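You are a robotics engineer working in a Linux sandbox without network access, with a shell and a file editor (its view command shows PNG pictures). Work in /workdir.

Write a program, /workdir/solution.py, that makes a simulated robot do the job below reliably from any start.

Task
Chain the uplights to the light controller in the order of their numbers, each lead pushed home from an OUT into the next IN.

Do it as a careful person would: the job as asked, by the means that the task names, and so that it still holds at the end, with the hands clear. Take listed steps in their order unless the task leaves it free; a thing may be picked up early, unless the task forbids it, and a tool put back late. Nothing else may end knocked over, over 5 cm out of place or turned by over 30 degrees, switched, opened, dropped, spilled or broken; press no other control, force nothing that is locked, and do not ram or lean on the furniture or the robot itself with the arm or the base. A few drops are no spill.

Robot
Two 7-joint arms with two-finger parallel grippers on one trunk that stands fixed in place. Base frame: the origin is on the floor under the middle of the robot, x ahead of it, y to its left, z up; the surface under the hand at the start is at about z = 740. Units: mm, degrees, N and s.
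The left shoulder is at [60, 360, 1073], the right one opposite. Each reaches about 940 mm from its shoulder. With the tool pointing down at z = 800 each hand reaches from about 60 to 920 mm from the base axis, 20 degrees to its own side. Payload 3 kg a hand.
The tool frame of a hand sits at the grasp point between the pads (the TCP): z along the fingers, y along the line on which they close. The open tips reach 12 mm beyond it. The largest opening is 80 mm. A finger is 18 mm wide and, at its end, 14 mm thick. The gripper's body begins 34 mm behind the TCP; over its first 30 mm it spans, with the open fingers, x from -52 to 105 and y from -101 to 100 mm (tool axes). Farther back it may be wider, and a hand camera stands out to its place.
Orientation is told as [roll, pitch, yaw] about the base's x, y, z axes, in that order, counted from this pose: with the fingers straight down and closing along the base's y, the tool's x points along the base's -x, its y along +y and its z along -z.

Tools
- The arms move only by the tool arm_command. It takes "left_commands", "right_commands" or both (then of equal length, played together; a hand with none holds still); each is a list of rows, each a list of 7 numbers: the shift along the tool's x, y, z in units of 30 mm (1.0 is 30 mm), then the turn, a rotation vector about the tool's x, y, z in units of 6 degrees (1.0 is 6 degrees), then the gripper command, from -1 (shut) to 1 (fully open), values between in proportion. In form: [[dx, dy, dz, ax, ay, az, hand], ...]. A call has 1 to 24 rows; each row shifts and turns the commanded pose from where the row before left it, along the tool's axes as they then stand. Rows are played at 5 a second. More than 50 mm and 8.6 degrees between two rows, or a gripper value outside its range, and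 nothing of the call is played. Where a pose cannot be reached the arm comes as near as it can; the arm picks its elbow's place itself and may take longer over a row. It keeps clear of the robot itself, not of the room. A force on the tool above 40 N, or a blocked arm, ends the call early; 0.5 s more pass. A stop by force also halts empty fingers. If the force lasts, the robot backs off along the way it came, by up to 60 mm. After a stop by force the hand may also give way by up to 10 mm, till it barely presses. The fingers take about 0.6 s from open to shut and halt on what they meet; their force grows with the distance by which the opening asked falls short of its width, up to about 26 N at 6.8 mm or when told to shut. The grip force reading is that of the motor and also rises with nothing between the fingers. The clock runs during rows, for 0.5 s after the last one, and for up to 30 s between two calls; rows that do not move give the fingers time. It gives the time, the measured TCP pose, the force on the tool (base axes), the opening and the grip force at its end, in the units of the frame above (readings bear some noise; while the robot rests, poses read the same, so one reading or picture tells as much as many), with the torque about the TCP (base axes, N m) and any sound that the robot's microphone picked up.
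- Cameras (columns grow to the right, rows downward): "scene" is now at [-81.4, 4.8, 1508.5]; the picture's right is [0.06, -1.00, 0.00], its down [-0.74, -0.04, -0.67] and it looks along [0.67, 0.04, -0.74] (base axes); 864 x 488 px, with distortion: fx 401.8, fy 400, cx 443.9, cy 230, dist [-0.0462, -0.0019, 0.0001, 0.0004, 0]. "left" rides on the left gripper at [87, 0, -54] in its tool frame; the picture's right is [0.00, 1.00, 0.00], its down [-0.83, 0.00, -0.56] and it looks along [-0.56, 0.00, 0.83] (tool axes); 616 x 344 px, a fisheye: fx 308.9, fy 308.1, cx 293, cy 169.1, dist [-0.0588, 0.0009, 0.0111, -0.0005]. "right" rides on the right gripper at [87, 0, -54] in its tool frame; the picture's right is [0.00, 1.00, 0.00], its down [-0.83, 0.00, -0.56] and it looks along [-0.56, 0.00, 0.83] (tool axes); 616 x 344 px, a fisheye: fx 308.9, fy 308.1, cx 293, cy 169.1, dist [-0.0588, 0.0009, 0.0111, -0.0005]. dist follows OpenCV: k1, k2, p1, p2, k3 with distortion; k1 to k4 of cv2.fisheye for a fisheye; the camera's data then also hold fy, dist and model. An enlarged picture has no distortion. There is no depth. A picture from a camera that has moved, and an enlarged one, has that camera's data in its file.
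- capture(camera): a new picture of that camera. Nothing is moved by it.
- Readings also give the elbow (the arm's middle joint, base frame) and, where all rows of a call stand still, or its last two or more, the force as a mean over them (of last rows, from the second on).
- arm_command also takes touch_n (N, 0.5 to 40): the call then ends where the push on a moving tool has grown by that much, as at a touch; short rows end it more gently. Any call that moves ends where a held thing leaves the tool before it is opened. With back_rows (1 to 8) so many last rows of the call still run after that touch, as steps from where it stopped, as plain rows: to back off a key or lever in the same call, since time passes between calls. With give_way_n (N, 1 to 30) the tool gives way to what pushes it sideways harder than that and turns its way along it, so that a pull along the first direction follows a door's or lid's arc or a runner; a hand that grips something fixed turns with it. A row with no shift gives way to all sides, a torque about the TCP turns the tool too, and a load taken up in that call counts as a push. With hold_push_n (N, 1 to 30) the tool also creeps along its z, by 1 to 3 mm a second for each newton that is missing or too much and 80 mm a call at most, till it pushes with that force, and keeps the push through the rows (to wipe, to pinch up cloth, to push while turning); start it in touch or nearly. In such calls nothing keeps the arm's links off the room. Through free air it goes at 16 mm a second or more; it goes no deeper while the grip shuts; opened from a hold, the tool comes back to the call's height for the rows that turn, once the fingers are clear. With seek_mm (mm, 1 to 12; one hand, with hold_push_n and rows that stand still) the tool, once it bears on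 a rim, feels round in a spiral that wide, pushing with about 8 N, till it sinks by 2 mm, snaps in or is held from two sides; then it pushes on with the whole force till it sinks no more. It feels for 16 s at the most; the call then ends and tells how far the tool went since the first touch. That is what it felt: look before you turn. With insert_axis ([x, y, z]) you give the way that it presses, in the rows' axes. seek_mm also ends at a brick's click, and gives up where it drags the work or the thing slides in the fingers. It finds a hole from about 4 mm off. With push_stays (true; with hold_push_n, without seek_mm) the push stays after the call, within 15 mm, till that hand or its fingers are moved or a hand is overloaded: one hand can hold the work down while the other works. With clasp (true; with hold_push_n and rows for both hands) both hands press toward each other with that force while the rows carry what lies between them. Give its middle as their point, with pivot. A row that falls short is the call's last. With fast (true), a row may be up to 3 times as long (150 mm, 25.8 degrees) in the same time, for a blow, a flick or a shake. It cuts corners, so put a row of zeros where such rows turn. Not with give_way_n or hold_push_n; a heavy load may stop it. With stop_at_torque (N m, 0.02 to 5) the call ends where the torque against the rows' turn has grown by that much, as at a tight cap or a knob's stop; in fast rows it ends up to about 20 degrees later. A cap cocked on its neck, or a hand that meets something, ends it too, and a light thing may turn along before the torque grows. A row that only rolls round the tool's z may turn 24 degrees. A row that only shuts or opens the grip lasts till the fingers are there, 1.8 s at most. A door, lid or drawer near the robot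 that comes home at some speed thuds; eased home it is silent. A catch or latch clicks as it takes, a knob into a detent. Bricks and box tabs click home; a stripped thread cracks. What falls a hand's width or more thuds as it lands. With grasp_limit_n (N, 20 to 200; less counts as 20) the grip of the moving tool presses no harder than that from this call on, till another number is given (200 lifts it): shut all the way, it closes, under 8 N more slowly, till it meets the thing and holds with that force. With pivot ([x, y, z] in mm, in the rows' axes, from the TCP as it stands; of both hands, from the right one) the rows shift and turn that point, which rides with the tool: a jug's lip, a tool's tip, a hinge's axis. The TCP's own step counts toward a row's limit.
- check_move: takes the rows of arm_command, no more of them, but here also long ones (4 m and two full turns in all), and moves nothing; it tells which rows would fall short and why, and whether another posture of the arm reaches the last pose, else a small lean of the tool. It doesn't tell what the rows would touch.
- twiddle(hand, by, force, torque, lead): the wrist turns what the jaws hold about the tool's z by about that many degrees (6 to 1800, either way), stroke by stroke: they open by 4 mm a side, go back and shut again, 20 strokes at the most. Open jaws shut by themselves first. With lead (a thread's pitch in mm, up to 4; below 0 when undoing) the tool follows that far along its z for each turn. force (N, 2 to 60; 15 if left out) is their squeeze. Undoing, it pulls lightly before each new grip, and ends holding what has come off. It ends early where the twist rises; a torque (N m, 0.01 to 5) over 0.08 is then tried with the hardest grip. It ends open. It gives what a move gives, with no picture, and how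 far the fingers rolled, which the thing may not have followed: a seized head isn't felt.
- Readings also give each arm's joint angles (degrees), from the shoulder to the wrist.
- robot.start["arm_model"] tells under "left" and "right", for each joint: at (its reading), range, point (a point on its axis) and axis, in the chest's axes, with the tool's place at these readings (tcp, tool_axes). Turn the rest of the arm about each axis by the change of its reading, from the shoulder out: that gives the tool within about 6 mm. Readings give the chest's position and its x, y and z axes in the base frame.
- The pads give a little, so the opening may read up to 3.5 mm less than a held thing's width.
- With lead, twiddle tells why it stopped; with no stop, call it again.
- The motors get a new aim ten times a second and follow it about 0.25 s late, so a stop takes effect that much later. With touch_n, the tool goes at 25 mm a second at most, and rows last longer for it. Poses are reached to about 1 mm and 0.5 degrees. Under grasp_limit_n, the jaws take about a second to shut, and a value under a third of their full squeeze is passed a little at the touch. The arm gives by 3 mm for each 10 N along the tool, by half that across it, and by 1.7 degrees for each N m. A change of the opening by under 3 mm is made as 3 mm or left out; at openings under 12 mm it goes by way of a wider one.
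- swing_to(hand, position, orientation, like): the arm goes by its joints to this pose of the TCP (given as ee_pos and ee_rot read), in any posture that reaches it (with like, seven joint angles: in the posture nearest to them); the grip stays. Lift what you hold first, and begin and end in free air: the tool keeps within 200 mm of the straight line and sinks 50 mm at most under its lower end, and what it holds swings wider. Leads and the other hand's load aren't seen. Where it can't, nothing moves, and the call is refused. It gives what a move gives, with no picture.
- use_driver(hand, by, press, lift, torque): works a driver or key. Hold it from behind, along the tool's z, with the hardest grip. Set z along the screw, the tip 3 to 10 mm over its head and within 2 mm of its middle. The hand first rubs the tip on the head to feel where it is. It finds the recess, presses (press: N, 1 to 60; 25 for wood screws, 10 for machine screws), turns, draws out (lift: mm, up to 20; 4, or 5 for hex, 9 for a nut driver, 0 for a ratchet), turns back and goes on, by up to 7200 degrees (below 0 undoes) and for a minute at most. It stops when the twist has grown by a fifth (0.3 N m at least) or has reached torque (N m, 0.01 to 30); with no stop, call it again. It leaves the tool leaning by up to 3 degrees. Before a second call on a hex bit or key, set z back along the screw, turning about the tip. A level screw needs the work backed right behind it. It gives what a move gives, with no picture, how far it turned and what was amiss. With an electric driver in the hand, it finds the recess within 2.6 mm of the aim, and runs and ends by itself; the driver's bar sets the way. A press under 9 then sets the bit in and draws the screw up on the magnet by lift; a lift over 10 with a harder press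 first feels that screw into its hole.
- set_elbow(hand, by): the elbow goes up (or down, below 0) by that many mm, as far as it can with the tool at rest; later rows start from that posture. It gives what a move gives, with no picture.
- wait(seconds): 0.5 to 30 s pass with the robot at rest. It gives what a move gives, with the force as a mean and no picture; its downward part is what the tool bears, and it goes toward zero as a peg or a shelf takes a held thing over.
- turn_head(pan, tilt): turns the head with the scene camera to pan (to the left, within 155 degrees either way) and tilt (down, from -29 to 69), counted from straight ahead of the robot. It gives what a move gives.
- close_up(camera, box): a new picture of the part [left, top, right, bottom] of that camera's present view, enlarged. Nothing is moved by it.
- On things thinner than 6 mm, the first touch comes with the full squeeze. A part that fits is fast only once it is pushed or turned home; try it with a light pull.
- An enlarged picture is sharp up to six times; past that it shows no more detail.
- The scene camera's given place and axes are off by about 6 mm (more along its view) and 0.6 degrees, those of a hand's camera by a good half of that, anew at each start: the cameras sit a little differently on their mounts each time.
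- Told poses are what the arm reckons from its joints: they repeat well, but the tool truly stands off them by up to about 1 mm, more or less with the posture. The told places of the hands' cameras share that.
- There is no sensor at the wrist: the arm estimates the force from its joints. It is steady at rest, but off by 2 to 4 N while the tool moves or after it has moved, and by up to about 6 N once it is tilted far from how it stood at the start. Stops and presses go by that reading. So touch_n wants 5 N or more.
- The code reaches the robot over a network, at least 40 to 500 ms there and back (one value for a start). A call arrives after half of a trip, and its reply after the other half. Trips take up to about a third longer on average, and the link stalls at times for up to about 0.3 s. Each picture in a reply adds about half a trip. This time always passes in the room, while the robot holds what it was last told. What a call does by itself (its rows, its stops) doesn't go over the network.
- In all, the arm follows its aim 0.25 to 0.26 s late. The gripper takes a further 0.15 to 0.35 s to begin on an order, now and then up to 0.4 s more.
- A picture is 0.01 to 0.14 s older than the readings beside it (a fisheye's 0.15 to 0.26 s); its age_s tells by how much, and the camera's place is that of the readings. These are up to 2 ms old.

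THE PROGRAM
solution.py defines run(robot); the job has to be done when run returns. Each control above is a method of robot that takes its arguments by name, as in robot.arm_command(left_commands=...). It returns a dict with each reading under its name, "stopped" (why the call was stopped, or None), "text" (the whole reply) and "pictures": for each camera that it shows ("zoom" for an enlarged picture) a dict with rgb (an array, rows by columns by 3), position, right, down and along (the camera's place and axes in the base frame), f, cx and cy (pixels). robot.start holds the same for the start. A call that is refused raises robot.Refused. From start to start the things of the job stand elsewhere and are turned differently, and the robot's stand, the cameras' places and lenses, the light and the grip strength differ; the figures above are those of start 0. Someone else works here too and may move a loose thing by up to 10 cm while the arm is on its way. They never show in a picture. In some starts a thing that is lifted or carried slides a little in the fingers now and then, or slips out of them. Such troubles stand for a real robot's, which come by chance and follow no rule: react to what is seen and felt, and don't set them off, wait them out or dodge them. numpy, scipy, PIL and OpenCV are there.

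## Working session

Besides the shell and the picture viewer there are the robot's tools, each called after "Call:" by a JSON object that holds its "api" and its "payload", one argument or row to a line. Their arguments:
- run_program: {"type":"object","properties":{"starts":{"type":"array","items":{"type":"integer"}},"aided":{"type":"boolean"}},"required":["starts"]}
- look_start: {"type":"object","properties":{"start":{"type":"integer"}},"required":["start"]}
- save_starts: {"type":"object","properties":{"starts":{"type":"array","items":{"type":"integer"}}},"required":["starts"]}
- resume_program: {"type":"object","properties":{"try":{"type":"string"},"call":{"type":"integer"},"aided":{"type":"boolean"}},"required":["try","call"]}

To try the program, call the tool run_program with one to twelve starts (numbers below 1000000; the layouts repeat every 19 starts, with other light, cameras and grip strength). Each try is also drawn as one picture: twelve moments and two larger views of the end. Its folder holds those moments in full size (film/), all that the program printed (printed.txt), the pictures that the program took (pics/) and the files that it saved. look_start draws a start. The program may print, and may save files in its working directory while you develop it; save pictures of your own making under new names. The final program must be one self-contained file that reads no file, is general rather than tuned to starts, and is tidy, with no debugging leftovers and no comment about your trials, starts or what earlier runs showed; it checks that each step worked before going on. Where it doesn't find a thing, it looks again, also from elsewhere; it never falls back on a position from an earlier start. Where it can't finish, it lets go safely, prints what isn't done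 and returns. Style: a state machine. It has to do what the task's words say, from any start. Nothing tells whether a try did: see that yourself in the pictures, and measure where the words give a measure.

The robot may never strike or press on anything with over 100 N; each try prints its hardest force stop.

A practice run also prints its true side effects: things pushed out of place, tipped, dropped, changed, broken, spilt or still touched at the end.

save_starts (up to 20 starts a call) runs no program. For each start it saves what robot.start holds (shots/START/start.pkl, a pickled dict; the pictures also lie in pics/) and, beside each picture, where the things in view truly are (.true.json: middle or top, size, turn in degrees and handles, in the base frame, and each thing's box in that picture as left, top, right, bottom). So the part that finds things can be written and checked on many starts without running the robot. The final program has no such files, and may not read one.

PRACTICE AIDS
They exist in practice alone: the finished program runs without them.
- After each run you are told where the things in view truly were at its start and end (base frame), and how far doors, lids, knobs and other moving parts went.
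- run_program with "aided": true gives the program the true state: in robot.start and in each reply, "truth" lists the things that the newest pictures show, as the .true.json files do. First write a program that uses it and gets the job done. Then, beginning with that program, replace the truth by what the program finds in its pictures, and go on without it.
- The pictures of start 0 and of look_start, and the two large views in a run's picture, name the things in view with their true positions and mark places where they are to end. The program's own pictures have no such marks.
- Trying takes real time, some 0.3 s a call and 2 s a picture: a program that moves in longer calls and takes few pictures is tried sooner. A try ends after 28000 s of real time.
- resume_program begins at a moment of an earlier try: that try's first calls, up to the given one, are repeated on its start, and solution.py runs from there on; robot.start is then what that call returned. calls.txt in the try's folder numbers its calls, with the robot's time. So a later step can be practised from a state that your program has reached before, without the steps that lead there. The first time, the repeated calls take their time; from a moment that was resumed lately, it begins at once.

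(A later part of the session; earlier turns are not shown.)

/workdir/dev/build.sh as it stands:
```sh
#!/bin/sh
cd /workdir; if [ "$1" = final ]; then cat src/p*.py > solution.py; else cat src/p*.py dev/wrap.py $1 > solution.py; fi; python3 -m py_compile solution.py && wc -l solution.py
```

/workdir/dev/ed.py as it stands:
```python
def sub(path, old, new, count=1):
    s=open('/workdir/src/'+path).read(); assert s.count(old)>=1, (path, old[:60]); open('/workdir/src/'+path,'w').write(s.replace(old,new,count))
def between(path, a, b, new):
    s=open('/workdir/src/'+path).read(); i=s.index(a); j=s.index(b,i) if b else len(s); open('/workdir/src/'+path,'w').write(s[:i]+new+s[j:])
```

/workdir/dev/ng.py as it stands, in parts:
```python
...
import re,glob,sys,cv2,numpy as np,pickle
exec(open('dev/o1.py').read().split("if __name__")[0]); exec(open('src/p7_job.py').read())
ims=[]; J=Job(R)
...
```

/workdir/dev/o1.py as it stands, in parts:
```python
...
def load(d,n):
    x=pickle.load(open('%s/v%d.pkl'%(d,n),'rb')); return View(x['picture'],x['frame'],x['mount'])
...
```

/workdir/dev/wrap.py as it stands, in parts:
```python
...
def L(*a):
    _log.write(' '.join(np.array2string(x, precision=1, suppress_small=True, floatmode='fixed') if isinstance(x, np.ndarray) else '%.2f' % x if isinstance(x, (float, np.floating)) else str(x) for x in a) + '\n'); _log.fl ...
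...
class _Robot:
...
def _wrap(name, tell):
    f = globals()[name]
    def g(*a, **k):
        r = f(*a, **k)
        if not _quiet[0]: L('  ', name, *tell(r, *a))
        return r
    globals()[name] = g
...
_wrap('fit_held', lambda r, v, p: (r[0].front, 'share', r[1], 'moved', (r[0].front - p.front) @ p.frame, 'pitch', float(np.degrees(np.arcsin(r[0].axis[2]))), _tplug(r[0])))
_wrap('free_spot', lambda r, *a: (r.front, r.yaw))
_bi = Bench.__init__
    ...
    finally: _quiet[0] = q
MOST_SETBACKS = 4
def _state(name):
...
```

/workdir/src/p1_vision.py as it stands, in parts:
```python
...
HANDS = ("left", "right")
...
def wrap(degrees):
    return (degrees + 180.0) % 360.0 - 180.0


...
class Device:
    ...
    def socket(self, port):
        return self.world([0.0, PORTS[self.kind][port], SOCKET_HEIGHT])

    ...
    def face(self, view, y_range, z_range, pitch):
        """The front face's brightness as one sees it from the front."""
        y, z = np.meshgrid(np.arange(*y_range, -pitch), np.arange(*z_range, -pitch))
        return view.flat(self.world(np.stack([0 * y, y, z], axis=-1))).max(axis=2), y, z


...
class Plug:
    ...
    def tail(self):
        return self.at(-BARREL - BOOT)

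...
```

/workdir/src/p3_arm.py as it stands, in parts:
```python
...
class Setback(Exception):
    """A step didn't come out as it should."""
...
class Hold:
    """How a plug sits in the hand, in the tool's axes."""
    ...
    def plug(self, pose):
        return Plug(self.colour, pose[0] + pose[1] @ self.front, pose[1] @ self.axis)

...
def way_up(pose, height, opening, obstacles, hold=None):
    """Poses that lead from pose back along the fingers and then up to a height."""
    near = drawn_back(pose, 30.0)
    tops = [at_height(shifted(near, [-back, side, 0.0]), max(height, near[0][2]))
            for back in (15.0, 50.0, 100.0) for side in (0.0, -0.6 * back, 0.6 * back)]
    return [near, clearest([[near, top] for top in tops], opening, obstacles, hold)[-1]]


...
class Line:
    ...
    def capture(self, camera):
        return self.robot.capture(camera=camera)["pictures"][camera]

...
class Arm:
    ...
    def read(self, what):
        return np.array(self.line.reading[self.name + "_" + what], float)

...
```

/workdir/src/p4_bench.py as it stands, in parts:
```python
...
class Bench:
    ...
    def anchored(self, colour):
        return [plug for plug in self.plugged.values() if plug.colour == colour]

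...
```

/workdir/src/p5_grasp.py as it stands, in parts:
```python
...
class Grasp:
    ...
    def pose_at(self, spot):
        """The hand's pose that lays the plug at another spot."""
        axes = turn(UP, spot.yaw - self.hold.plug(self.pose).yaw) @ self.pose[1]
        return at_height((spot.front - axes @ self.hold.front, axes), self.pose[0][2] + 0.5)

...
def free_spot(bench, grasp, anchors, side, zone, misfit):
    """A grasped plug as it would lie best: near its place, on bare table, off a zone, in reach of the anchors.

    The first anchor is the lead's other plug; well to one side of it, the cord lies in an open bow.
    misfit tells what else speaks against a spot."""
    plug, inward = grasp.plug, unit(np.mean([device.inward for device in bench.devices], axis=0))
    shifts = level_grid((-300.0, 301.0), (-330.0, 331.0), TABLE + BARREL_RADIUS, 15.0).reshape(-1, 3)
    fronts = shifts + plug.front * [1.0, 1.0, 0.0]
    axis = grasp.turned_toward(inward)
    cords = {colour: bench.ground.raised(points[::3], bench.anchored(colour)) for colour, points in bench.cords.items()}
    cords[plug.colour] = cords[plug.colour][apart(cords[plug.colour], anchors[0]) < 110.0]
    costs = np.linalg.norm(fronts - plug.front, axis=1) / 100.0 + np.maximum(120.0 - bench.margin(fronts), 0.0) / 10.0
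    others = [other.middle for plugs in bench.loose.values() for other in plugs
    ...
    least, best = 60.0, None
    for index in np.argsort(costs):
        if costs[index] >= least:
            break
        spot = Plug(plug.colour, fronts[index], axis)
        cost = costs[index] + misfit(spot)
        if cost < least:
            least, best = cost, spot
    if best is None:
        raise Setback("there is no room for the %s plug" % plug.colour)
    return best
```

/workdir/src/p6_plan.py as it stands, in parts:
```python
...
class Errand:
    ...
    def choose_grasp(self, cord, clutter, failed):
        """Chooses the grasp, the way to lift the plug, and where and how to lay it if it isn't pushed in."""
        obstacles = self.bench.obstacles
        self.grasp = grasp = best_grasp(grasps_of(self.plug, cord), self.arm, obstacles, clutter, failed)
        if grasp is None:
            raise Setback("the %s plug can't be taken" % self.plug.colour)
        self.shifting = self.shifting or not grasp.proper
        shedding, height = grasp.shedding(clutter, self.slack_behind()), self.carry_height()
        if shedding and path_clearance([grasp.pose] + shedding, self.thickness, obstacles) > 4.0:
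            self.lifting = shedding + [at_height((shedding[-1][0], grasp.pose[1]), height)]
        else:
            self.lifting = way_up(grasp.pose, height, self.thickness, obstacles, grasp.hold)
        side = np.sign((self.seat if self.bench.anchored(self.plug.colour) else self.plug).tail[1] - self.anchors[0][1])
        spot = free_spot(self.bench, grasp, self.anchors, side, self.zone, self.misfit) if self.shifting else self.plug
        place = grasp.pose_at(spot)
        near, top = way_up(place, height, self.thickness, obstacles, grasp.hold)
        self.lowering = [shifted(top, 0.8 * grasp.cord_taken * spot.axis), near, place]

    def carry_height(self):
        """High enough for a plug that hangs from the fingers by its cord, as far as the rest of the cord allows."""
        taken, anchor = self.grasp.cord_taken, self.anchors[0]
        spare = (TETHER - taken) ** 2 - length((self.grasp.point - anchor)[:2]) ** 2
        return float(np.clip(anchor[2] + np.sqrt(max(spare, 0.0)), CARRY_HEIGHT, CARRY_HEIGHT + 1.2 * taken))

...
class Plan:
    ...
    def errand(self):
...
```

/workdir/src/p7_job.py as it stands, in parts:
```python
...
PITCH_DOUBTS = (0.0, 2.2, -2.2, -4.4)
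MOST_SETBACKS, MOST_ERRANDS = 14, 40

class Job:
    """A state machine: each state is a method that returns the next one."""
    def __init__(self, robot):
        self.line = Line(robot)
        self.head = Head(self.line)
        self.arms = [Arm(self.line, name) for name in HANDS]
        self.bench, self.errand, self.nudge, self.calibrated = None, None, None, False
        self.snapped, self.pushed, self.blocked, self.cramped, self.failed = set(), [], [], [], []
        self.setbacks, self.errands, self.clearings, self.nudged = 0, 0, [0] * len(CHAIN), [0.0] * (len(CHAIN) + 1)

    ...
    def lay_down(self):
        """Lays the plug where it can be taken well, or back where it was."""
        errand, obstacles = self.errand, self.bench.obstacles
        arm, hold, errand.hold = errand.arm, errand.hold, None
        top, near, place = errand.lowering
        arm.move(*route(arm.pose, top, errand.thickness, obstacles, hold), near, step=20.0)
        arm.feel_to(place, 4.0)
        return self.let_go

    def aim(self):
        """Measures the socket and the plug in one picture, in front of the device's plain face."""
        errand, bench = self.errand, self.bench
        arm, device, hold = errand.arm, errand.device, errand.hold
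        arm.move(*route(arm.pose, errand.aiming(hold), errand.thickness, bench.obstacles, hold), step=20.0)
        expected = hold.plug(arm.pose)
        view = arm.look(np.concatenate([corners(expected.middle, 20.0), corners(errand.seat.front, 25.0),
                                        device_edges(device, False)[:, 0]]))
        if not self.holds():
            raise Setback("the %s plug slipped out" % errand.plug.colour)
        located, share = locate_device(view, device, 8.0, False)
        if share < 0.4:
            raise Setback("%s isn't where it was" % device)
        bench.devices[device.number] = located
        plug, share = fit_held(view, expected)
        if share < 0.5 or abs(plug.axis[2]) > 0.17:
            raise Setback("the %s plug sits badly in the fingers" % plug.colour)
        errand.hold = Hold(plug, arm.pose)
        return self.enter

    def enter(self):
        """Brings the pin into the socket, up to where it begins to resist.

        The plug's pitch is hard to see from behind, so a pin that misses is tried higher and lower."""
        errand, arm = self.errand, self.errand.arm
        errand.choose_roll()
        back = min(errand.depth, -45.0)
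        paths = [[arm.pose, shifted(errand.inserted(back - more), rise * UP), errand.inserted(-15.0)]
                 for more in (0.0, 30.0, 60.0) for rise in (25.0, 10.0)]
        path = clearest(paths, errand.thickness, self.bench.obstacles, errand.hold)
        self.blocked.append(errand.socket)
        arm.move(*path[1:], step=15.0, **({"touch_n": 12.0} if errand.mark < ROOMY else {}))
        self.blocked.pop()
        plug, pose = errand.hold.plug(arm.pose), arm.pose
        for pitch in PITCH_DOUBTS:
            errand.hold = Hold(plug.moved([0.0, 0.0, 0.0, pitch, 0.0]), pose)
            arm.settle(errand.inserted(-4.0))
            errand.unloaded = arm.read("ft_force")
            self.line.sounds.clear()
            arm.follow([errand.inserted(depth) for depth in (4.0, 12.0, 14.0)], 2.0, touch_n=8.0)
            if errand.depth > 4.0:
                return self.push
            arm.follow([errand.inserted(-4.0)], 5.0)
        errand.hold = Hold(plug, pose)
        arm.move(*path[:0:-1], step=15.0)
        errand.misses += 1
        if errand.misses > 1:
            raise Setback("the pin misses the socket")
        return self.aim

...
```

View /workdir/runs/029_start123/film.png

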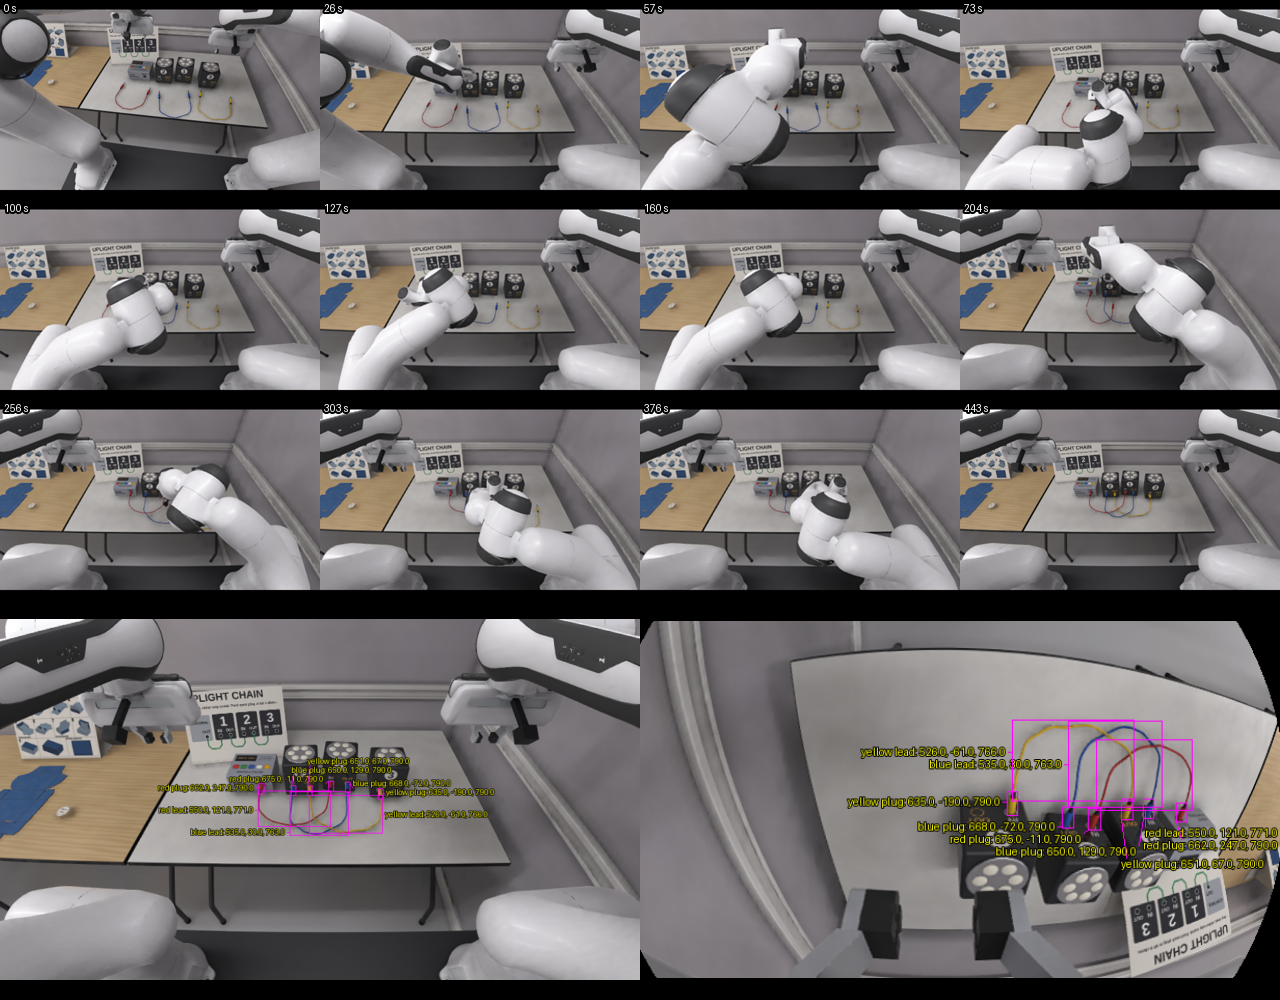

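```bash
cd /workdir && cp -r src /tmp/src_029 && python3 - <<'EOF'
exec(open('dev/ed.py').read())
sub('p6_plan.py','''        """Chooses the grasp, the way to lift the plug, and where and how to lay it if it isn't pushed in."""
''','''        """Chooses the grasp, the way to lift the plug, and the way to lay it down if it isn't pushed in."""
''')
between('p6_plan.py','''        side = np.sign((self.seat if''','''        near, top = way_up(place''','''        spot = self.spot()
        place = grasp.pose_at(spot)
''')
sub('p6_plan.py','''    def carry_height(self):''','''    def spot(self):
        """Where to lay the plug. One that comes back from its socket goes to a new place, for a different next try."""
        end = self.seat if self.bench.anchored(self.plug.colour) else self.plug
        side = np.sign(end.tail[1] - self.anchors[0][1])
        zone = self.zone if self.shifting else np.vstack([self.zone, self.plug.middle])
        spot = free_spot(self.bench, self.grasp, self.anchors, side, zone, self.misfit)
        if spot is None and self.shifting:
            raise Setback("there is no room for the %s plug" % self.plug.colour)
        return spot or self.plug

    def carry_height(self):''')
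sub('p5_grasp.py','''    if best is None:
        raise Setback("there is no room for the %s plug" % plug.colour)
''','')
sub('p5_grasp.py','''    misfit tells what else speaks against a spot."""''','''    misfit tells what else speaks against a spot. If no spot will do, the answer is None."""''')
sub('p7_job.py','''"""Lays the plug where it can be taken well, or back where it was."""''','''"""Lays the plug where it can be taken well."""''')
sub('p7_job.py','''        """Measures the socket and the plug in one picture, in front of the device's plain face."""
''','''        """Measures the socket and the plug in one picture, in front of the device's plain face.

        A plug that can't be made out is laid down and taken anew. If its cord hides it once more, the
        pin has to feel for the socket."""
''')
between('p7_job.py','''        if share < 0.5 or abs(plug.axis[2]) > 0.17:''','''    def enter(self):''','''        if share >= 0.5 and abs(plug.axis[2]) < 0.17:
            errand.hold = Hold(plug, arm.pose)
        elif share >= 0.5 or errand.socket not in self.retaken:
            self.retaken.append(errand.socket)
            raise Setback("the %s plug is hidden or sits badly in the fingers" % plug.colour)
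        return self.enter

''')
sub('p7_job.py','''        self.snapped, self.pushed, self.blocked, self.cramped, self.failed = set(), [], [], [], []
''','''        self.snapped, self.pushed, self.blocked, self.cramped, self.retaken, self.failed = set(), [], [], [], [], []
''')
sub('p7_job.py','MOST_SETBACKS, MOST_ERRANDS = 14, 40','MOST_SETBACKS, MOST_ERRANDS = 20, 50')
p='dev/wrap.py'; s=open(p).read()
s=s.replace("_wrap('free_spot', lambda r, *a: (r.front, r.yaw))","_wrap('free_spot', lambda r, *a: (r.front, r.yaw) if r else (None,))").replace("MOST_SETBACKS = 4","MOST_SETBACKS = 8")
open(p,'w').write(s)
EOF
awk 'length>120 {print FILENAME":"FNR": "$0}' src/*.py; sed -n '/def choose_grasp/,/def carry_height/p' src/p6_plan.py
cat > dev/mkres2.py <<'EOF'
# mkres2.py "SNAPPED" : dev build that resumes at a survey of a final-build try (calibrates anew)
import sys,pickle,os
m=pickle.load(open('shots/0/start.pkl','rb'))['arm_model']
open('dev/res.py','w').write('''
def run(robot):
    t = time.time(); r = _Robot(robot); st = dict(robot.wait(seconds=0.5)); st.setdefault('arm_model', %r)
    st['pictures'] = {h: robot.capture(camera=h)['pictures'][h] for h in HANDS}; r.start = st
    j = Job(r); j.snapped = set(%s); j.clearings = [0, 1, 2]
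    for a in j.arms: a.asked = a.opening
    try: j.run()
    except Exception: L(traceback.format_exc()); raise
    L('real', time.time() - t)
'''%(m,sys.argv[1]))
os.system('dev/build.sh dev/res.py')
EOF
python3 dev/mkres2.py "[(0,'OUT'),(2,'IN')]"
```

```text
    def choose_grasp(self, cord, clutter, failed):
        """Chooses the grasp, the way to lift the plug, and the way to lay it down if it isn't pushed in."""
        obstacles = self.bench.obstacles
        self.grasp = grasp = best_grasp(grasps_of(self.plug, cord), self.arm, obstacles, clutter, failed)
        if grasp is None:
            raise Setback("the %s plug can't be taken" % self.plug.colour)
        self.shifting = self.shifting or not grasp.proper
        shedding, height = grasp.shedding(clutter, self.slack_behind()), self.carry_height()
        if shedding and path_clearance([grasp.pose] + shedding, self.thickness, obstacles) > 4.0:
            self.lifting = shedding + [at_height((shedding[-1][0], grasp.pose[1]), height)]
        else:
            self.lifting = way_up(grasp.pose, height, self.thickness, obstacles, grasp.hold)
        spot = self.spot()
        place = grasp.pose_at(spot)
        near, top = way_up(place, height, self.thickness, obstacles, grasp.hold)
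        self.lowering = [shifted(top, 0.8 * grasp.cord_taken * spot.axis), near, place]

    def spot(self):
        """Where to lay the plug. One that comes back from its socket goes to a new place, for a different next try."""
        end = self.seat if self.bench.anchored(self.plug.colour) else self.plug
        side = np.sign(end.tail[1] - self.anchors[0][1])
        zone = self.zone if self.shifting else np.vstack([self.zone, self.plug.middle])
        spot = free_spot(self.bench, self.grasp, self.anchors, side, zone, self.misfit)
        if spot is None and self.shifting:
            raise Setback("there is no room for the %s plug" % self.plug.colour)
        return spot or self.plug

    def carry_height(self):
2062 solution.py
```

Call:
{"api": "resume_program", "payload": {
  "try": "029_start115",
  "call": 148,
  "aided": false
}}

```text
start 115: the program ran to its end; ended at 884 s after 333 calls; force stops 0; side effects: none; picture: runs/030_start115/film.png
truly, at the start (base frame, mm): red lead middle [599.0, 282.0, 743.0]; red plug middle [753.0, 338.0, 747.0], turned -110.0 degrees; red plug middle [682.0, 141.0, 747.0], turned -110.0 degrees; blue lead middle [495.0, -200.0, 743.0]; blue plug middle [622.0, -95.0, 747.0], turned -90.0 degrees; blue plug middle [622.0, -305.0, 747.0], turned -90.0 degrees; yellow lead middle [410.0, -218.0, 738.0]; yellow plug middle [560.0, -153.0, 748.0], turned -106.0 degrees; yellow plug middle [502.0, -352.0, 747.0], turned -105.0 degrees; uplight middle [800.0, -341.0, 819.0], turned -93.0 degrees; uplight middle [787.0, -160.0, 819.0], turned -110.0 degrees
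truly, at the end (base frame, mm): red lead middle [615.0, -2.0, 775.0]; red plug middle [727.0, 135.0, 790.0], turned -83.0 degrees; red plug middle [733.0, -107.0, 790.0], turned -110.0 degrees; blue lead middle [594.0, -53.0, 765.0]; blue plug middle [729.0, 31.0, 790.0], turned -82.0 degrees; blue plug middle [711.0, -165.0, 790.0], turned -110.0 degrees; yellow lead middle [616.0, -172.0, 775.0]; yellow plug middle [737.0, -31.0, 790.0], turned -82.0 degrees; yellow plug middle [731.0, -306.0, 790.0], turned -93.0 degrees
Setback in aim: the red plug is hidden or sits badly in the fingers
Setback in enter: the pin misses the socket
Setback in aim: the red plug is hidden or sits badly in the fingers
Setback in take: the fingers met something above the red plug
Setback in take: the fingers missed the red plug
Setback in take: the fingers missed the red plug
Setback in take: the fingers missed the red plug
Setback in take: the fingers met something above the red plug
```

```bash
cd /workdir && cat dev/lg.sh; grep -v "^     #\|swing\|posture\|loose\|edge" runs/030_start115/log.txt | sed -n '18,150p' | cut -c1-210
```

```text
#!/bin/sh
# lg.sh DIR from to : compact log
grep -v '^   view\|^   loose\|^   edge.*plugged \[\]' /workdir/runs/$1/log.txt | sed 's/tilt 90//g; s/| prior.*//; s/ cpu .*//; s/ score [0-9.]*//; s/the force on the tool changed by as much as was asked.*/touch/; s/  */ /g' | cut -c1-190 | sed -n "${2:-1},${3:-9999}p"
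   locate_device uplight [726.1 -16.6 764.6] 10.17 share 0.15 moved [ 4.1 -1.4 -0.1] 1.30 
   locate_device uplight [731.3  -9.2 758.1] 7.56 share 0.23 moved [ 4.1  2.0 -0.5] -1.30 
   locate_device uplight [737.0  -4.8 751.4] 7.99 share 0.93 moved [ 4.7  2.1 -1.1] -0.87 
   locate_device uplight [738.6  -3.2 747.7] 8.11 share 0.68 moved [ 1.2 -0.3  1.4] -0.75 
   locate_device uplight [740.6  -0.6 740.4] 8.09 share 0.41 moved [-2.0 -1.9  0.3] -0.77 
   locate_device uplight [748.5   5.9 734.2] 8.21 share 0.27 moved [0.9 0.5 0.2] -0.65 
   locate_device uplight [750.5   6.3 728.0] 9.24 share 0.20 moved [-2.3 -3.2  0.1] 0.38 
   locate_device uplight [754.2  10.8 721.9] 11.82 share 0.23 moved [-3.8 -2.9  0.1] 2.96 
   locate_device uplight [727.5 -14.2 751.4] 8.29 share 0.37 moved [ 1.2  3.6 -0.7] -0.57 
   locate_device uplight [734.5  -7.8 748.0] 8.14 share 0.88 moved [ 1.6  4.7 -1.2] -0.72 
   locate_device uplight [735.1  -7.2 747.4] 8.16 share 0.90 moved [-4.4 -0.2  1.3] -0.70 
   locate_device uplight [742.3   0.4 743.9] 7.38 share 0.40 moved [-3.7  2.0  0.8] -1.48 
   locate_device uplight [753.2   4.1 740.2] 10.16 share 0.30 moved [ 0.7  0.3 -0.0] 1.30 
   locate_device uplight [756.3  11.9 737.5] 8.93 share 0.30 moved [-2.8  2.7  0.3] 0.06 
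   locate_device uplight [765.2  13.3 734.5] 9.14 share 0.20 moved [-0.4 -1.3  0.3] 0.27 
   locate_device uplight [769.7  25.4 731.5] 3.63 share 0.17 moved [-2.5  5.4  0.3] -5.24 
   locate_device uplight [722.3   3.3 751.5] 7.61 share 0.42 moved [ 0.9 -0.2 -0.4] -1.25 
   locate_device uplight [731.0   1.4 748.4] 8.17 share 0.92 moved [ 1.3 -0.9 -0.6] -0.69 
   locate_device uplight [731.7   1.3 747.9] 8.12 share 0.92 moved [-6.4  0.1  1.8] -0.74 
   locate_device uplight [744.8   0.1 743.5] 7.62 share 0.32 moved [-1.9  0.1  0.4] -1.24 
   locate_device uplight [758.6  -2.9 739.8] 8.91 share 0.27 moved [ 3.6 -1.7 -0.4] 0.05 
   locate_device uplight [762.3  -3.0 737.6] 7.34 share 0.27 moved [-1.1 -0.6  0.3] -1.53 
   locate_device uplight [769.7  -3.6 734.6] 13.71 share 0.20 moved [-2.2 -0.1  0.3] 4.85 
   locate_device uplight [776.4  -2.9 731.8] 9.49 share 0.19 moved [-3.9  1.9  0.4] 0.63 
   calibrate_hand [-7.14, 0.9, 10.16, -0.13, 0.3, 0.29] [741.1   0.4 740.2] 7.63 0.90 
   view 7
   view 8
   view 9
   view 10
   locate_device uplight [ 712.9 -346.0  766.0] -0.09 share 0.28 moved [ 2.4 -0.1 -0.0] 1.88 
   locate_device uplight [ 721.9 -344.7  759.5] -2.74 share 0.27 moved [ 5.1  0.5 -0.1] -0.77 
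   locate_device uplight [ 726.3 -344.0  753.1] -2.70 share 0.33 moved [ 3.3  0.5 -0.1] -0.73 
   locate_device uplight [ 734.6 -342.9  746.0] -2.91 share 0.85 moved [ 5.3  0.9 -0.8] -0.93 
   locate_device uplight [ 738.1 -342.4  740.9] -2.76 share 0.87 moved [2.5 0.7 0.6] -0.79 
   locate_device uplight [ 741.8 -341.7  734.5] -2.44 share 0.38 moved [-0.0  0.6  0.7] -0.47 
   locate_device uplight [ 750.7 -339.4  727.7] -3.44 share 0.34 moved [2.7 2.2 0.3] -1.47 
   locate_device uplight [ 756.9 -341.2  721.1] -1.92 share 0.26 moved [ 2.6 -0.3  0.2] 0.06 
   locate_device uplight [ 712.9 -325.9  765.5] -5.48 share 0.10 moved [ 1.3 -1.9 -0.0] -3.51 
   locate_device uplight [ 722.1 -330.0  759.0] -3.33 share 0.20 moved [ 5.2 -2.5 -0.2] -1.35 
   locate_device uplight [ 725.4 -334.8  752.7] -2.66 share 0.25 moved [ 3.1 -3.8 -0.2] -0.68 
   locate_device uplight [ 733.0 -338.3  745.1] -3.05 share 0.91 moved [ 5.4 -3.8 -1.5] -1.07 
   locate_device uplight [ 734.8 -340.0  741.6] -3.18 share 0.86 moved [ 1.7 -1.9  1.3] -1.21 
   locate_device uplight [ 736.9 -342.4  734.2] -3.35 share 0.48 moved [-1.5 -0.8  0.3] -1.37 
   locate_device uplight [ 740.5 -346.5  727.7] -6.50 share 0.33 moved [-3.2 -1.5  0.1] -4.52 
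   locate_device uplight [ 748.9 -352.0  721.5] -2.07 share 0.24 moved [-0.3 -3.5  0.1] -0.10 
   locate_device uplight [ 714.0 -326.8  752.1] -1.66 share 0.22 moved [ 3.2 -3.6 -0.7] 0.32 
   locate_device uplight [ 716.2 -328.6  749.8] -2.54 share 0.29 moved [-1.4 -0.5  0.2] -0.57 
   locate_device uplight [ 730.5 -336.0  744.4] -3.29 share 0.74 moved [ 6.1 -2.9 -2.1] -1.31 
   locate_device uplight [ 733.1 -338.5  742.8] -3.12 share 0.99 moved [ 1.9 -0.4 -0.6] -1.14 
   locate_device uplight [ 733.7 -339.1  742.2] -3.18 share 1.00 moved [-4.3  4.0  1.9] -1.20 
   locate_device uplight [ 744.4 -347.2  737.5] -2.84 share 0.35 moved [-0.4  0.8  0.4] -0.86 
   locate_device uplight [ 753.7 -351.0  734.0] -4.01 share 0.34 moved [ 2.1  2.0 -0.0] -2.03 
   locate_device uplight [ 757.0 -356.3  731.3] -4.34 share 0.30 moved [-1.5  1.7  0.4] -2.36 
   locate_device uplight [ 710.5 -348.5  751.8] -2.21 share 0.23 moved [ 0.7  1.5 -0.4] -0.24 
   locate_device uplight [ 720.5 -346.1  748.4] -3.11 share 0.25 moved [ 2.4  2.1 -0.8] -1.14 
   locate_device uplight [ 727.5 -344.7  745.7] -2.87 share 0.40 moved [ 1.0  1.9 -0.6] -0.90 
   locate_device uplight [ 735.8 -342.8  742.6] -2.93 share 0.98 moved [ 1.1  1.9 -0.7] -0.95 
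   locate_device uplight [ 736.5 -342.7  742.0] -2.90 share 1.00 moved [-6.5  0.4  1.8] -0.92 
   locate_device uplight [ 747.5 -339.8  738.1] -3.22 share 0.40 moved [-3.8  1.5  0.8] -1.24 
   locate_device uplight [ 756.9 -338.1  734.7] -2.85 share 0.31 moved [-2.8  1.4  0.5] -0.88 
   locate_device uplight [ 767.1 -338.4  731.6] -1.92 share 0.28 moved [-0.8 -0.6  0.3] 0.06 
   calibrate_hand [-2.94, 3.42, 2.92, -0.06, 0.12, 0.01] [ 738.2 -338.2  740.4] -3.10 0.97 
   calibrate_head [1.44, 3.58, -2.21, -0.03, 0.59, 0.71] 0.97
== survey #31 t 339.60
   view 11
   view 12
   devices 0:[730, 179] 6.6 () 1:[728, -139] -19.5 () 2:[741, 0] 7.8 () 3:[738, -338] -3.0 ()
== plan #33 t 339.60
   errand red [635.0  22.1] -37.50 (1, 'IN')  [[999], [202], [129, 53]]
   roll_and_twist 25.50 12.00 9.34 clear 12.18
== inspect #33 t 339.60 right (1, 'IN') red J [1, -44, 2, 139, 1, 85, 2] op 23.70
   view 13
   fit_plug [630.8  24.7 747.3] -33.08 share 1.00 moved [-0.4 -1.0 -0.0] pitch -0.00 dyaw -3.08  | prior 
   best_grasp [608.3  39.3 747.3] -33.08 28.00 14.60 cost 0.00 PROPER gap 11.57 clear 13.80
   free_spot [660.8 -50.3 747.3] -1.98
   shifting False lifting 4 place [629.3 -49.2 756.5] top [600.3 -48.8 825.0]
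== take #36 t 348.30 right (1, 'IN') red J [82, 53, -72, 84, 58, 87, 45] op 23.70
== aim #42 t 359.60 right (1, 'IN') red J [108, 77, -70, 103, 56, 49, 55] op 13.80
   view 14
   locate_device uplight [ 729.9 -138.6  738.2] -19.63 share 0.67 moved [ 1.6  0.4 -2.0] -0.10 
   fit_plug (held) 0.26
   fit_plug (held) 0.47
   fit_held [658.1 -66.7 853.7] share 0.47 moved [-6.0 -0.6  2.7] pitch 19.66 
PRINT Setback in aim: the red plug is hidden or sits badly in the fingers
== recover #45 t 363.10 right (1, 'IN') red J [95, 66, -67, 112, 65, 34, 18] op 13.80
== lay_down #45 t 363.10 right (1, 'IN') red J [95, 66, -67, 112, 65, 34, 18] op 13.80
== let_go #47 t 368.50 right (1, 'IN') red J [84, 67, -50, 107, 84, 19, -14] op 13.80
== survey #49 t 372.40
   view 15
   view 16
   view 17
   devices 0:[730, 180] 6.6 () 1:[729, -139] -19.6 () 2:[742, 1] 7.8 () 3:[739, -338] -3.1 ()
== plan #55 t 378.90
   errand red [670.0 -49.4] -45.00 (1, 'IN')  [[999], [202], [133, 55]]
   roll_and_twist 25.50 12.00 9.34 clear 12.19
== inspect #55 t 378.90 right (1, 'IN') red J [1, -44, 2, 139, 1, 85, 2] op 24.00
   view 18
   fit_plug [666.6 -46.9 747.3] -39.68 share 0.91 moved [-2.0 -0.3 -0.0] pitch -0.00 dyaw -2.18  | prior 
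   best_grasp [645.9 -29.7 747.3] -29.68 28.00 14.60 cost 1.00 PROPER gap 0.61 clear 13.80
   free_spot [651.6 -91.9 747.3] -2.01
   shifting False lifting 2 place [620.2 -90.8 756.5] top [591.1 -90.3 825.0]
== take #58 t 388.50 right (1, 'IN') red J [77, 53, -74, 86, 58, 87, 45] op 24.00
== aim #64 t 398.90 right (1, 'IN') red J [98, 75, -68, 108, 64, 41, 36] op 13.50
   view 19
   locate_device uplight [ 729.9 -138.8  738.1] -19.70 share 0.87 moved [ 1.2 -0.2 -2.0] -0.14 
   fit_plug (held) 0.08
   fit_plug (held) 0.64
   fit_held [672.5 -70.4 851.4] share 0.64 moved [ 9.1  0.0 -1.3] pitch -8.74 
== enter #67 t 401.20 right (1, 'IN') red J [96, 69, -69, 112, 67, 36, 17] op 13.50
   roll_and_twist 12.00 12.00 9.48 clear 12.33
   ! arm_command #70 stopped in row 4 (right hand): the force on the tool changed by as much as was asked; the commanded pose now lies on the row's line, as far along as the tool got None
   ! arm_command #74 stopped in row 4 (right hand): the force on the tool changed by as much as was asked; the commanded pose now lies on the row's line, as far along as the tool got None
   ! arm_command #78 stopped in row 4 (right hand): the force on the tool changed by as much as was asked; the commanded pose now lies on the row's line, as far along as the tool got None
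   ! arm_command #82 stopped in row 4 (right hand): the force on the tool changed by as much as was asked; the commanded pose now lies on the row's line, as far along as the tool got None
== aim #84 t 421.80 right (1, 'IN') red J [89, 60, -57, 115, 87, 22, -1] op 13.50
   view 20
   locate_device uplight [ 729.9 -138.6  738.4] -19.77 share 0.86 moved [0.0 0.2 0.3] -0.08 
   fit_plug (held) 0.62
   fit_plug (held) 0.62
   fit_held [665.4 -67.3 846.4] share 0.62 moved [ 0.7  0.1 -0.1] pitch -8.85 
== enter #87 t 424.00 right (1, 'IN') red J [96, 66, -67, 113, 66, 33, 18] op 13.50
   roll_and_twist 10.50 12.00 9.49 clear 12.21
   ! arm_command #90 stopped in row 4 (right hand): the force on the tool changed by as much as was asked; the commanded pose now lies on the row's line, as far along as the tool got None
   ! arm_command #93 stopped in row 5 (right hand): the force on the tool changed by as much as was asked; the commanded pose now lies on the row's line, as far along as the tool got None
   ! arm_command #96 stopped in row 4 (right hand): the force on the tool changed by as much as was asked; the commanded pose now lies on the row's line, as far along as the tool got None
   ! arm_command #99 stopped in row 4 (right hand): the force on the tool changed by as much as was asked; the commanded pose now lies on the row's line, as far along as the tool got None
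PRINT Setback in enter: the pin misses the socket
== recover #101 t 442.40 right (1, 'IN') red J [90, 60, -57, 116, 82, 21, 4] op 13.50
== lay_down #101 t 442.40 right (1, 'IN') red J [90, 60, -57, 116, 82, 21, 4] op 13.50
== let_go #103 t 446.70 right (1, 'IN') red J [83, 64, -48, 112, 92, 17, -27] op 13.50
== survey #105 t 450.50
   view 21
   view 22
```

```bash
cd /workdir && dev/lg.sh 030_start115 | grep -v "^ #\|swing\|posture\|edge\|devices\|fit_plug (held\|== let_go\|== recover\|== survey\|== plan\|roll_and" | sed -n '125,215p' | cut -c1-160; cat dev/mv.py; grep -n "view" runs/030_start115/log.txt | tail -1
```

```text
 ! arm_command #139 stopped in row 5 (right hand): touch
PRINT Setback in take: the fingers met something above the red plug
 errand red [ 670.3 -118.2] -30.00 (1, 'IN') [[999], [202], [129, 55]]
== inspect #146 t 520.80 right (1, 'IN') red J [1, -44, 2, 139, 2, 85, 2] op 26.70
 fit_plug [ 666.9 -115.7 747.3] -25.19 share 1.00 moved [ 0.5 -0.8 -0.0] pitch -0.00 dyaw -2.69 
 best_grasp [ 642.6 -104.3 747.3] -25.19 28.00 14.60 cost 0.00 PROPER gap 60.61 clear 13.80
 free_spot [666.9 -55.7 747.3] -1.98
 shifting False lifting 2 place [635.4 -54.6 756.5] top [606.4 -54.1 825.0]
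== take #149 t 531.00 right (1, 'IN') red J [76, 45, -71, 94, 49, 83, 25] op 26.70
PRINT Setback in take: the fingers missed the red plug
 errand red [ 685.6 -108.3] -22.50 (1, 'IN') [[999], [202], [130, 55]]
== inspect #162 t 550.10 right (1, 'IN') red J [1, -43, 2, 139, 1, 85, 2] op 23.70
 fit_plug [ 682.5 -106.8 747.3] -19.17 share 0.93 moved [-2.0 0.7 -0.0] pitch -0.00 dyaw 3.33 
 best_grasp [657.2 -98.0 747.3] -19.17 28.00 14.60 cost 0.00 PROPER gap 66.27 clear 13.80
 free_spot [667.5 -46.8 747.3] -2.02
 shifting False lifting 2 place [636.1 -45.7 756.5] top [607.0 -45.2 825.0]
== take #165 t 560.80 right (1, 'IN') red J [73, 49, -72, 89, 51, 87, 18] op 23.70
PRINT Setback in take: the fingers missed the red plug
 errand red [698.2 -98.2] -15.00 (1, 'IN') [[999], [201], [133, 55]]
== inspect #178 t 579.80 right (1, 'IN') red J [1, -44, 2, 139, 1, 85, 2] op 23.70
 fit_plug [695.6 -95.2 747.3] -12.82 share 0.86 moved [ 0.4 0.1 -0.0] pitch -0.00 dyaw 2.18 
 best_grasp [669.4 -89.3 747.3] -12.82 28.00 14.60 cost 0.00 PROPER gap 66.52 clear 13.80
 free_spot [665.6 -35.2 747.3] -1.89
 shifting False lifting 2 place [634.2 -34.2 756.5] top [605.1 -33.7 825.0]
== take #181 t 589.70 right (1, 'IN') red J [71, 52, -72, 84, 52, 90, 12] op 23.70
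PRINT Setback in take: the fingers missed the red plug
 errand red [714.9 -82.4] -7.50 (1, 'IN') [[999], [202], [132, 58]]
== inspect #194 t 608.30 right (1, 'IN') red J [1, -43, 2, 138, 1, 85, 2] op 23.10
 fit_plug [709.9 -81.7 747.3] -5.79 share 0.84 moved [-0.6 0.6 -0.0] pitch -0.00 dyaw 1.71 
 best_grasp [683.2 -79.0 747.3] -5.79 28.00 14.60 cost 0.00 PROPER gap 61.47 clear 12.90
 free_spot [ 649.9 -141.7 747.3] -2.04
 shifting False lifting 2 place [ 618.5 -140.6 756.5] top [ 589.4 -140.1 825.0]
== take #197 t 617.70 right (1, 'IN') red J [63, 48, -61, 78, 44, 87, 10] op 23.10
 ! arm_command #201 stopped in row 5 (right hand): touch
PRINT Setback in take: the fingers met something above the red plug
 errand red [720.5 -58.4] 0.00 (1, 'IN') [[999], [202], [132, 54]]
== inspect #208 t 633.90 right (1, 'IN') red J [1, -44, 2, 139, 1, 85, 2] op 26.10
 fit_plug [715.7 -58.1 747.3] -0.47 share 0.84 moved [ 1.2 0.3 -0.0] pitch -0.00 dyaw -0.47 
 best_grasp [688.9 -57.8 747.3] -0.47 28.00 14.60 cost 0.00 PROPER gap 45.20 clear 12.32
 free_spot [ 655.7 -118.1 747.3] -1.98
 shifting False lifting 2 place [ 624.3 -117.0 756.5] top [ 595.2 -116.5 825.0]
== take #211 t 643.00 right (1, 'IN') red J [62, 52, -61, 72, 45, 90, 4] op 26.10
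== aim #216 t 652.20 right (1, 'IN') red J [81, 57, -51, 110, 71, 20, -12] op 13.80
 locate_device uplight [ 729.8 -138.5 738.3] -19.66 share 0.69 moved [ 1.2 0.6 -1.9] -0.13 
 fit_held [667.5 -69.7 852.4] share 0.88 moved [ 4.3 0.6 -1.1] pitch -0.14 
== enter #219 t 654.60 right (1, 'IN') red J [94, 63, -65, 113, 61, 31, 19] op 13.80
 ! arm_command #223 stopped in row 12 (right hand): touch
== push #223 t 663.20 right (1, 'IN') red J [71, 59, -46, 103, 107, 18, -24] op 13.50
 ! arm_command #238 None snap
 errand blue [ 630.4 -307.7] -45.00 (1, 'OUT') [[], [202], [132, 55]]
== inspect #244 t 711.20 right (1, 'OUT') blue J [1, -43, 2, 138, 1, 85, 2] op 24.00
 fit_plug [ 627.1 -306.8 747.3] -47.96 share 1.00 moved [ 0.1 1.5 -0.0] pitch -0.00 dyaw 4.54 
 best_grasp [ 609.1 -286.8 747.3] -47.96 28.00 14.60 cost 0.00 PROPER gap 50.90 clear 13.80
 free_spot [ 627.1 -231.8 747.3] -2.07
 shifting False lifting 2 place [ 595.6 -230.6 756.5] top [ 566.6 -230.1 825.0]
== take #247 t 720.30 right (1, 'OUT') blue J [79, 48, -89, 113, 53, 84, 17] op 24.00
== aim #253 t 730.50 right (1, 'OUT') blue J [95, 73, -70, 132, 80, 37, 21] op 13.50
 locate_device uplight [ 730.5 -138.6 738.1] -20.05 share 0.79 moved [ 1.4 0.2 -2.1] -0.15 
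 fit_held [ 634.5 -152.0 850.7] share 0.88 moved [ 0.6 -0.6 -1.4] pitch -0.49 
== enter #256 t 733.60 right (1, 'OUT') blue J [100, 68, -72, 125, 80, 35, 2] op 13.50
== push #260 t 742.60 right (1, 'OUT') blue J [85, 76, -64, 110, 84, 33, 0] op 13.50
 ! arm_command #267 None snap
 errand yellow [ 490.6 -378.2] 15.00 (3, 'IN') [[], [], [268, 180]]
== inspect #273 t 767.30 right (3, 'IN') yellow J [1, -44, 2, 139, 1, 85, 2] op 23.40
 fit_plug [ 488.5 -381.7 747.3] 12.29 share 1.00 moved [ 0.8 -0.7 -0.0] pitch -0.00 dyaw -2.71 
 best_grasp [ 462.3 -387.4 747.3] 12.29 28.00 14.60 cost 0.00 PROPER gap 72.63 clear 13.80
 free_spot [ 533.5 -441.7 747.3] -2.06
 shifting False lifting 2 place [ 502.1 -440.6 756.5] top [ 473.0 -440.1 825.0]
== take #276 t 776.90 right (3, 'IN') yellow J [-76, -45, 67, 142, 37, 74, -50] op 23.40
== aim #282 t 787.10 right (3, 'IN') yellow J [-94, -30, 104, 160, 124, 32, -114] op 13.80
 locate_device uplight [ 739.4 -338.4 737.7] -2.88 share 0.60 moved [ 0.9 -0.0 -2.5] 0.10 
 fit_held [ 656.9 -290.8 848.0] share 0.86 moved [ 0.5 -0.4 -4.0] pitch -3.11 
== enter #285 t 791.30 right (3, 'IN') yellow J [-107, -42, 123, 129, 93, 19, -54] op 13.50
 ! arm_command #289 stopped in row 12 (right hand): touch
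== push #289 t 800.30 right (3, 'IN') yellow J [-126, -51, 131, 115, 110, 36, -66] op 13.50
 ! arm_command #297 None snap
 errand yellow [ 521.0 -188.4] 30.00 (2, 'OUT') [[], [], [80]]
== inspect #303 t 827.40 right (2, 'OUT') yellow J [1, -43, 2, 138, 1, 85, 2] op 23.70
 fit_plug [ 519.0 -188.4 747.3] 32.51 share 1.00 moved [-0.5 0.3 -0.0] pitch -0.00 dyaw 2.51 
 best_grasp [ 496.3 -202.8 747.3] 32.51 28.00 14.60 cost 0.00 PROPER gap 85.54 clear 13.80
 free_spot [ 609.0 -188.4 747.3] -2.07
 shifting False lifting 2 place [ 577.5 -187.3 756.5] top [ 548.4 -186.7 825.0]
== take #306 t 837.50 right (2, 'OUT') yellow J [113, 43, -102, 130, 39, 76, -41] op 23.70
== aim #312 t 847.70 right (2, 'OUT') yellow J [103, 38, -69, 150, 120, 33, -101] op 13.50
 locate_device uplight [743.3 1.5 738.6] 7.62 share 0.79 moved [ 1.8 1.4 -1.6] -0.20 
 fit_held [664.0 -55.6 852.2] share 0.84 moved [ 0.4 -0.2 -1.3] pitch -0.01 
== enter #315 t 851.90 right (2, 'OUT') yellow J [89, 55, -59, 115, 80, 25, -28] op 13.50
== push #318 t 859.30 right (2, 'OUT') yellow J [82, 76, -60, 95, 66, 30, -9] op 13.50
 ! arm_command #324 None snap
== report #330 t 881.50
real 733.14
import sys,cv2,numpy as np
# mv.py DIR cols width n... : montage of views (n or n:x0,y0,x1,y1)
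d,cols,sz=sys.argv[1],int(sys.argv[2]),int(sys.argv[3]); ims=[]
for n in sys.argv[4:]:
    k,_,box=n.partition(':'); a=cv2.imread('/workdir/runs/%s/v%s.jpg'%(d,k))
    if box: x0,y0,x1,y1=map(int,box.split(',')); a=a[y0:y1,x0:x1]
    elif a.shape[1]==864: a=a[40:400,200:680]
    s=sz/a.shape[1]; a=cv2.resize(a,None,fx=s,fy=s,interpolation=cv2.INTER_AREA if s<1 else cv2.INTER_CUBIC)[:,:sz]
    cv2.putText(a,k,(4,16),0,.5,(0,255,0),1); ims.append(a)
rows=[]
for i in range(0,len(ims),cols):
    r=ims[i:i+cols]; h=max(a.shape[0] for a in r); o=np.zeros((h,cols*sz,3),np.uint8)
    for j,a in enumerate(r): o[:a.shape[0],j*sz:j*sz+a.shape[1]]=a
    rows.append(o)
cv2.imwrite('/workdir/v/a.png',np.vstack(rows))
533:   view 64
```

```bash
cd /workdir && grep -A1 "^== \(inspect\|aim\)" runs/030_start115/log.txt | grep -o "view [0-9]*\|== [a-z]*" | tr '\n' ' '; awk '/^== /{s=$2} /^   view/{if(s=="inspect"||s=="aim") printf "%s:%s ", s,$2}' runs/030_start115/log.txt; L=$(awk '/^== /{s=$2} /^   view/{if(s=="inspect"||s=="aim") printf "%s ", $2}' runs/030_start115/log.txt | cut -d' ' -f1-16); python3 dev/mv.py 030_start115 4 400 $L
```

```text
== inspect == aim view 14 == inspect == aim view 19 == aim view 20 == inspect == aim view 25 == inspect == inspect == inspect == inspect == inspect == inspect == aim view 50 == inspect == aim view 54 == inspect == aim view 58 == inspect == aim view 62 inspect:13 aim:14 inspect:18 aim:19 aim:20 inspect:24 aim:25 inspect:29 inspect:33 inspect:37 inspect:41 inspect:45 inspect:49 aim:50 inspect:53 aim:54 inspect:57 aim:58 inspect:61 aim:62 
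```

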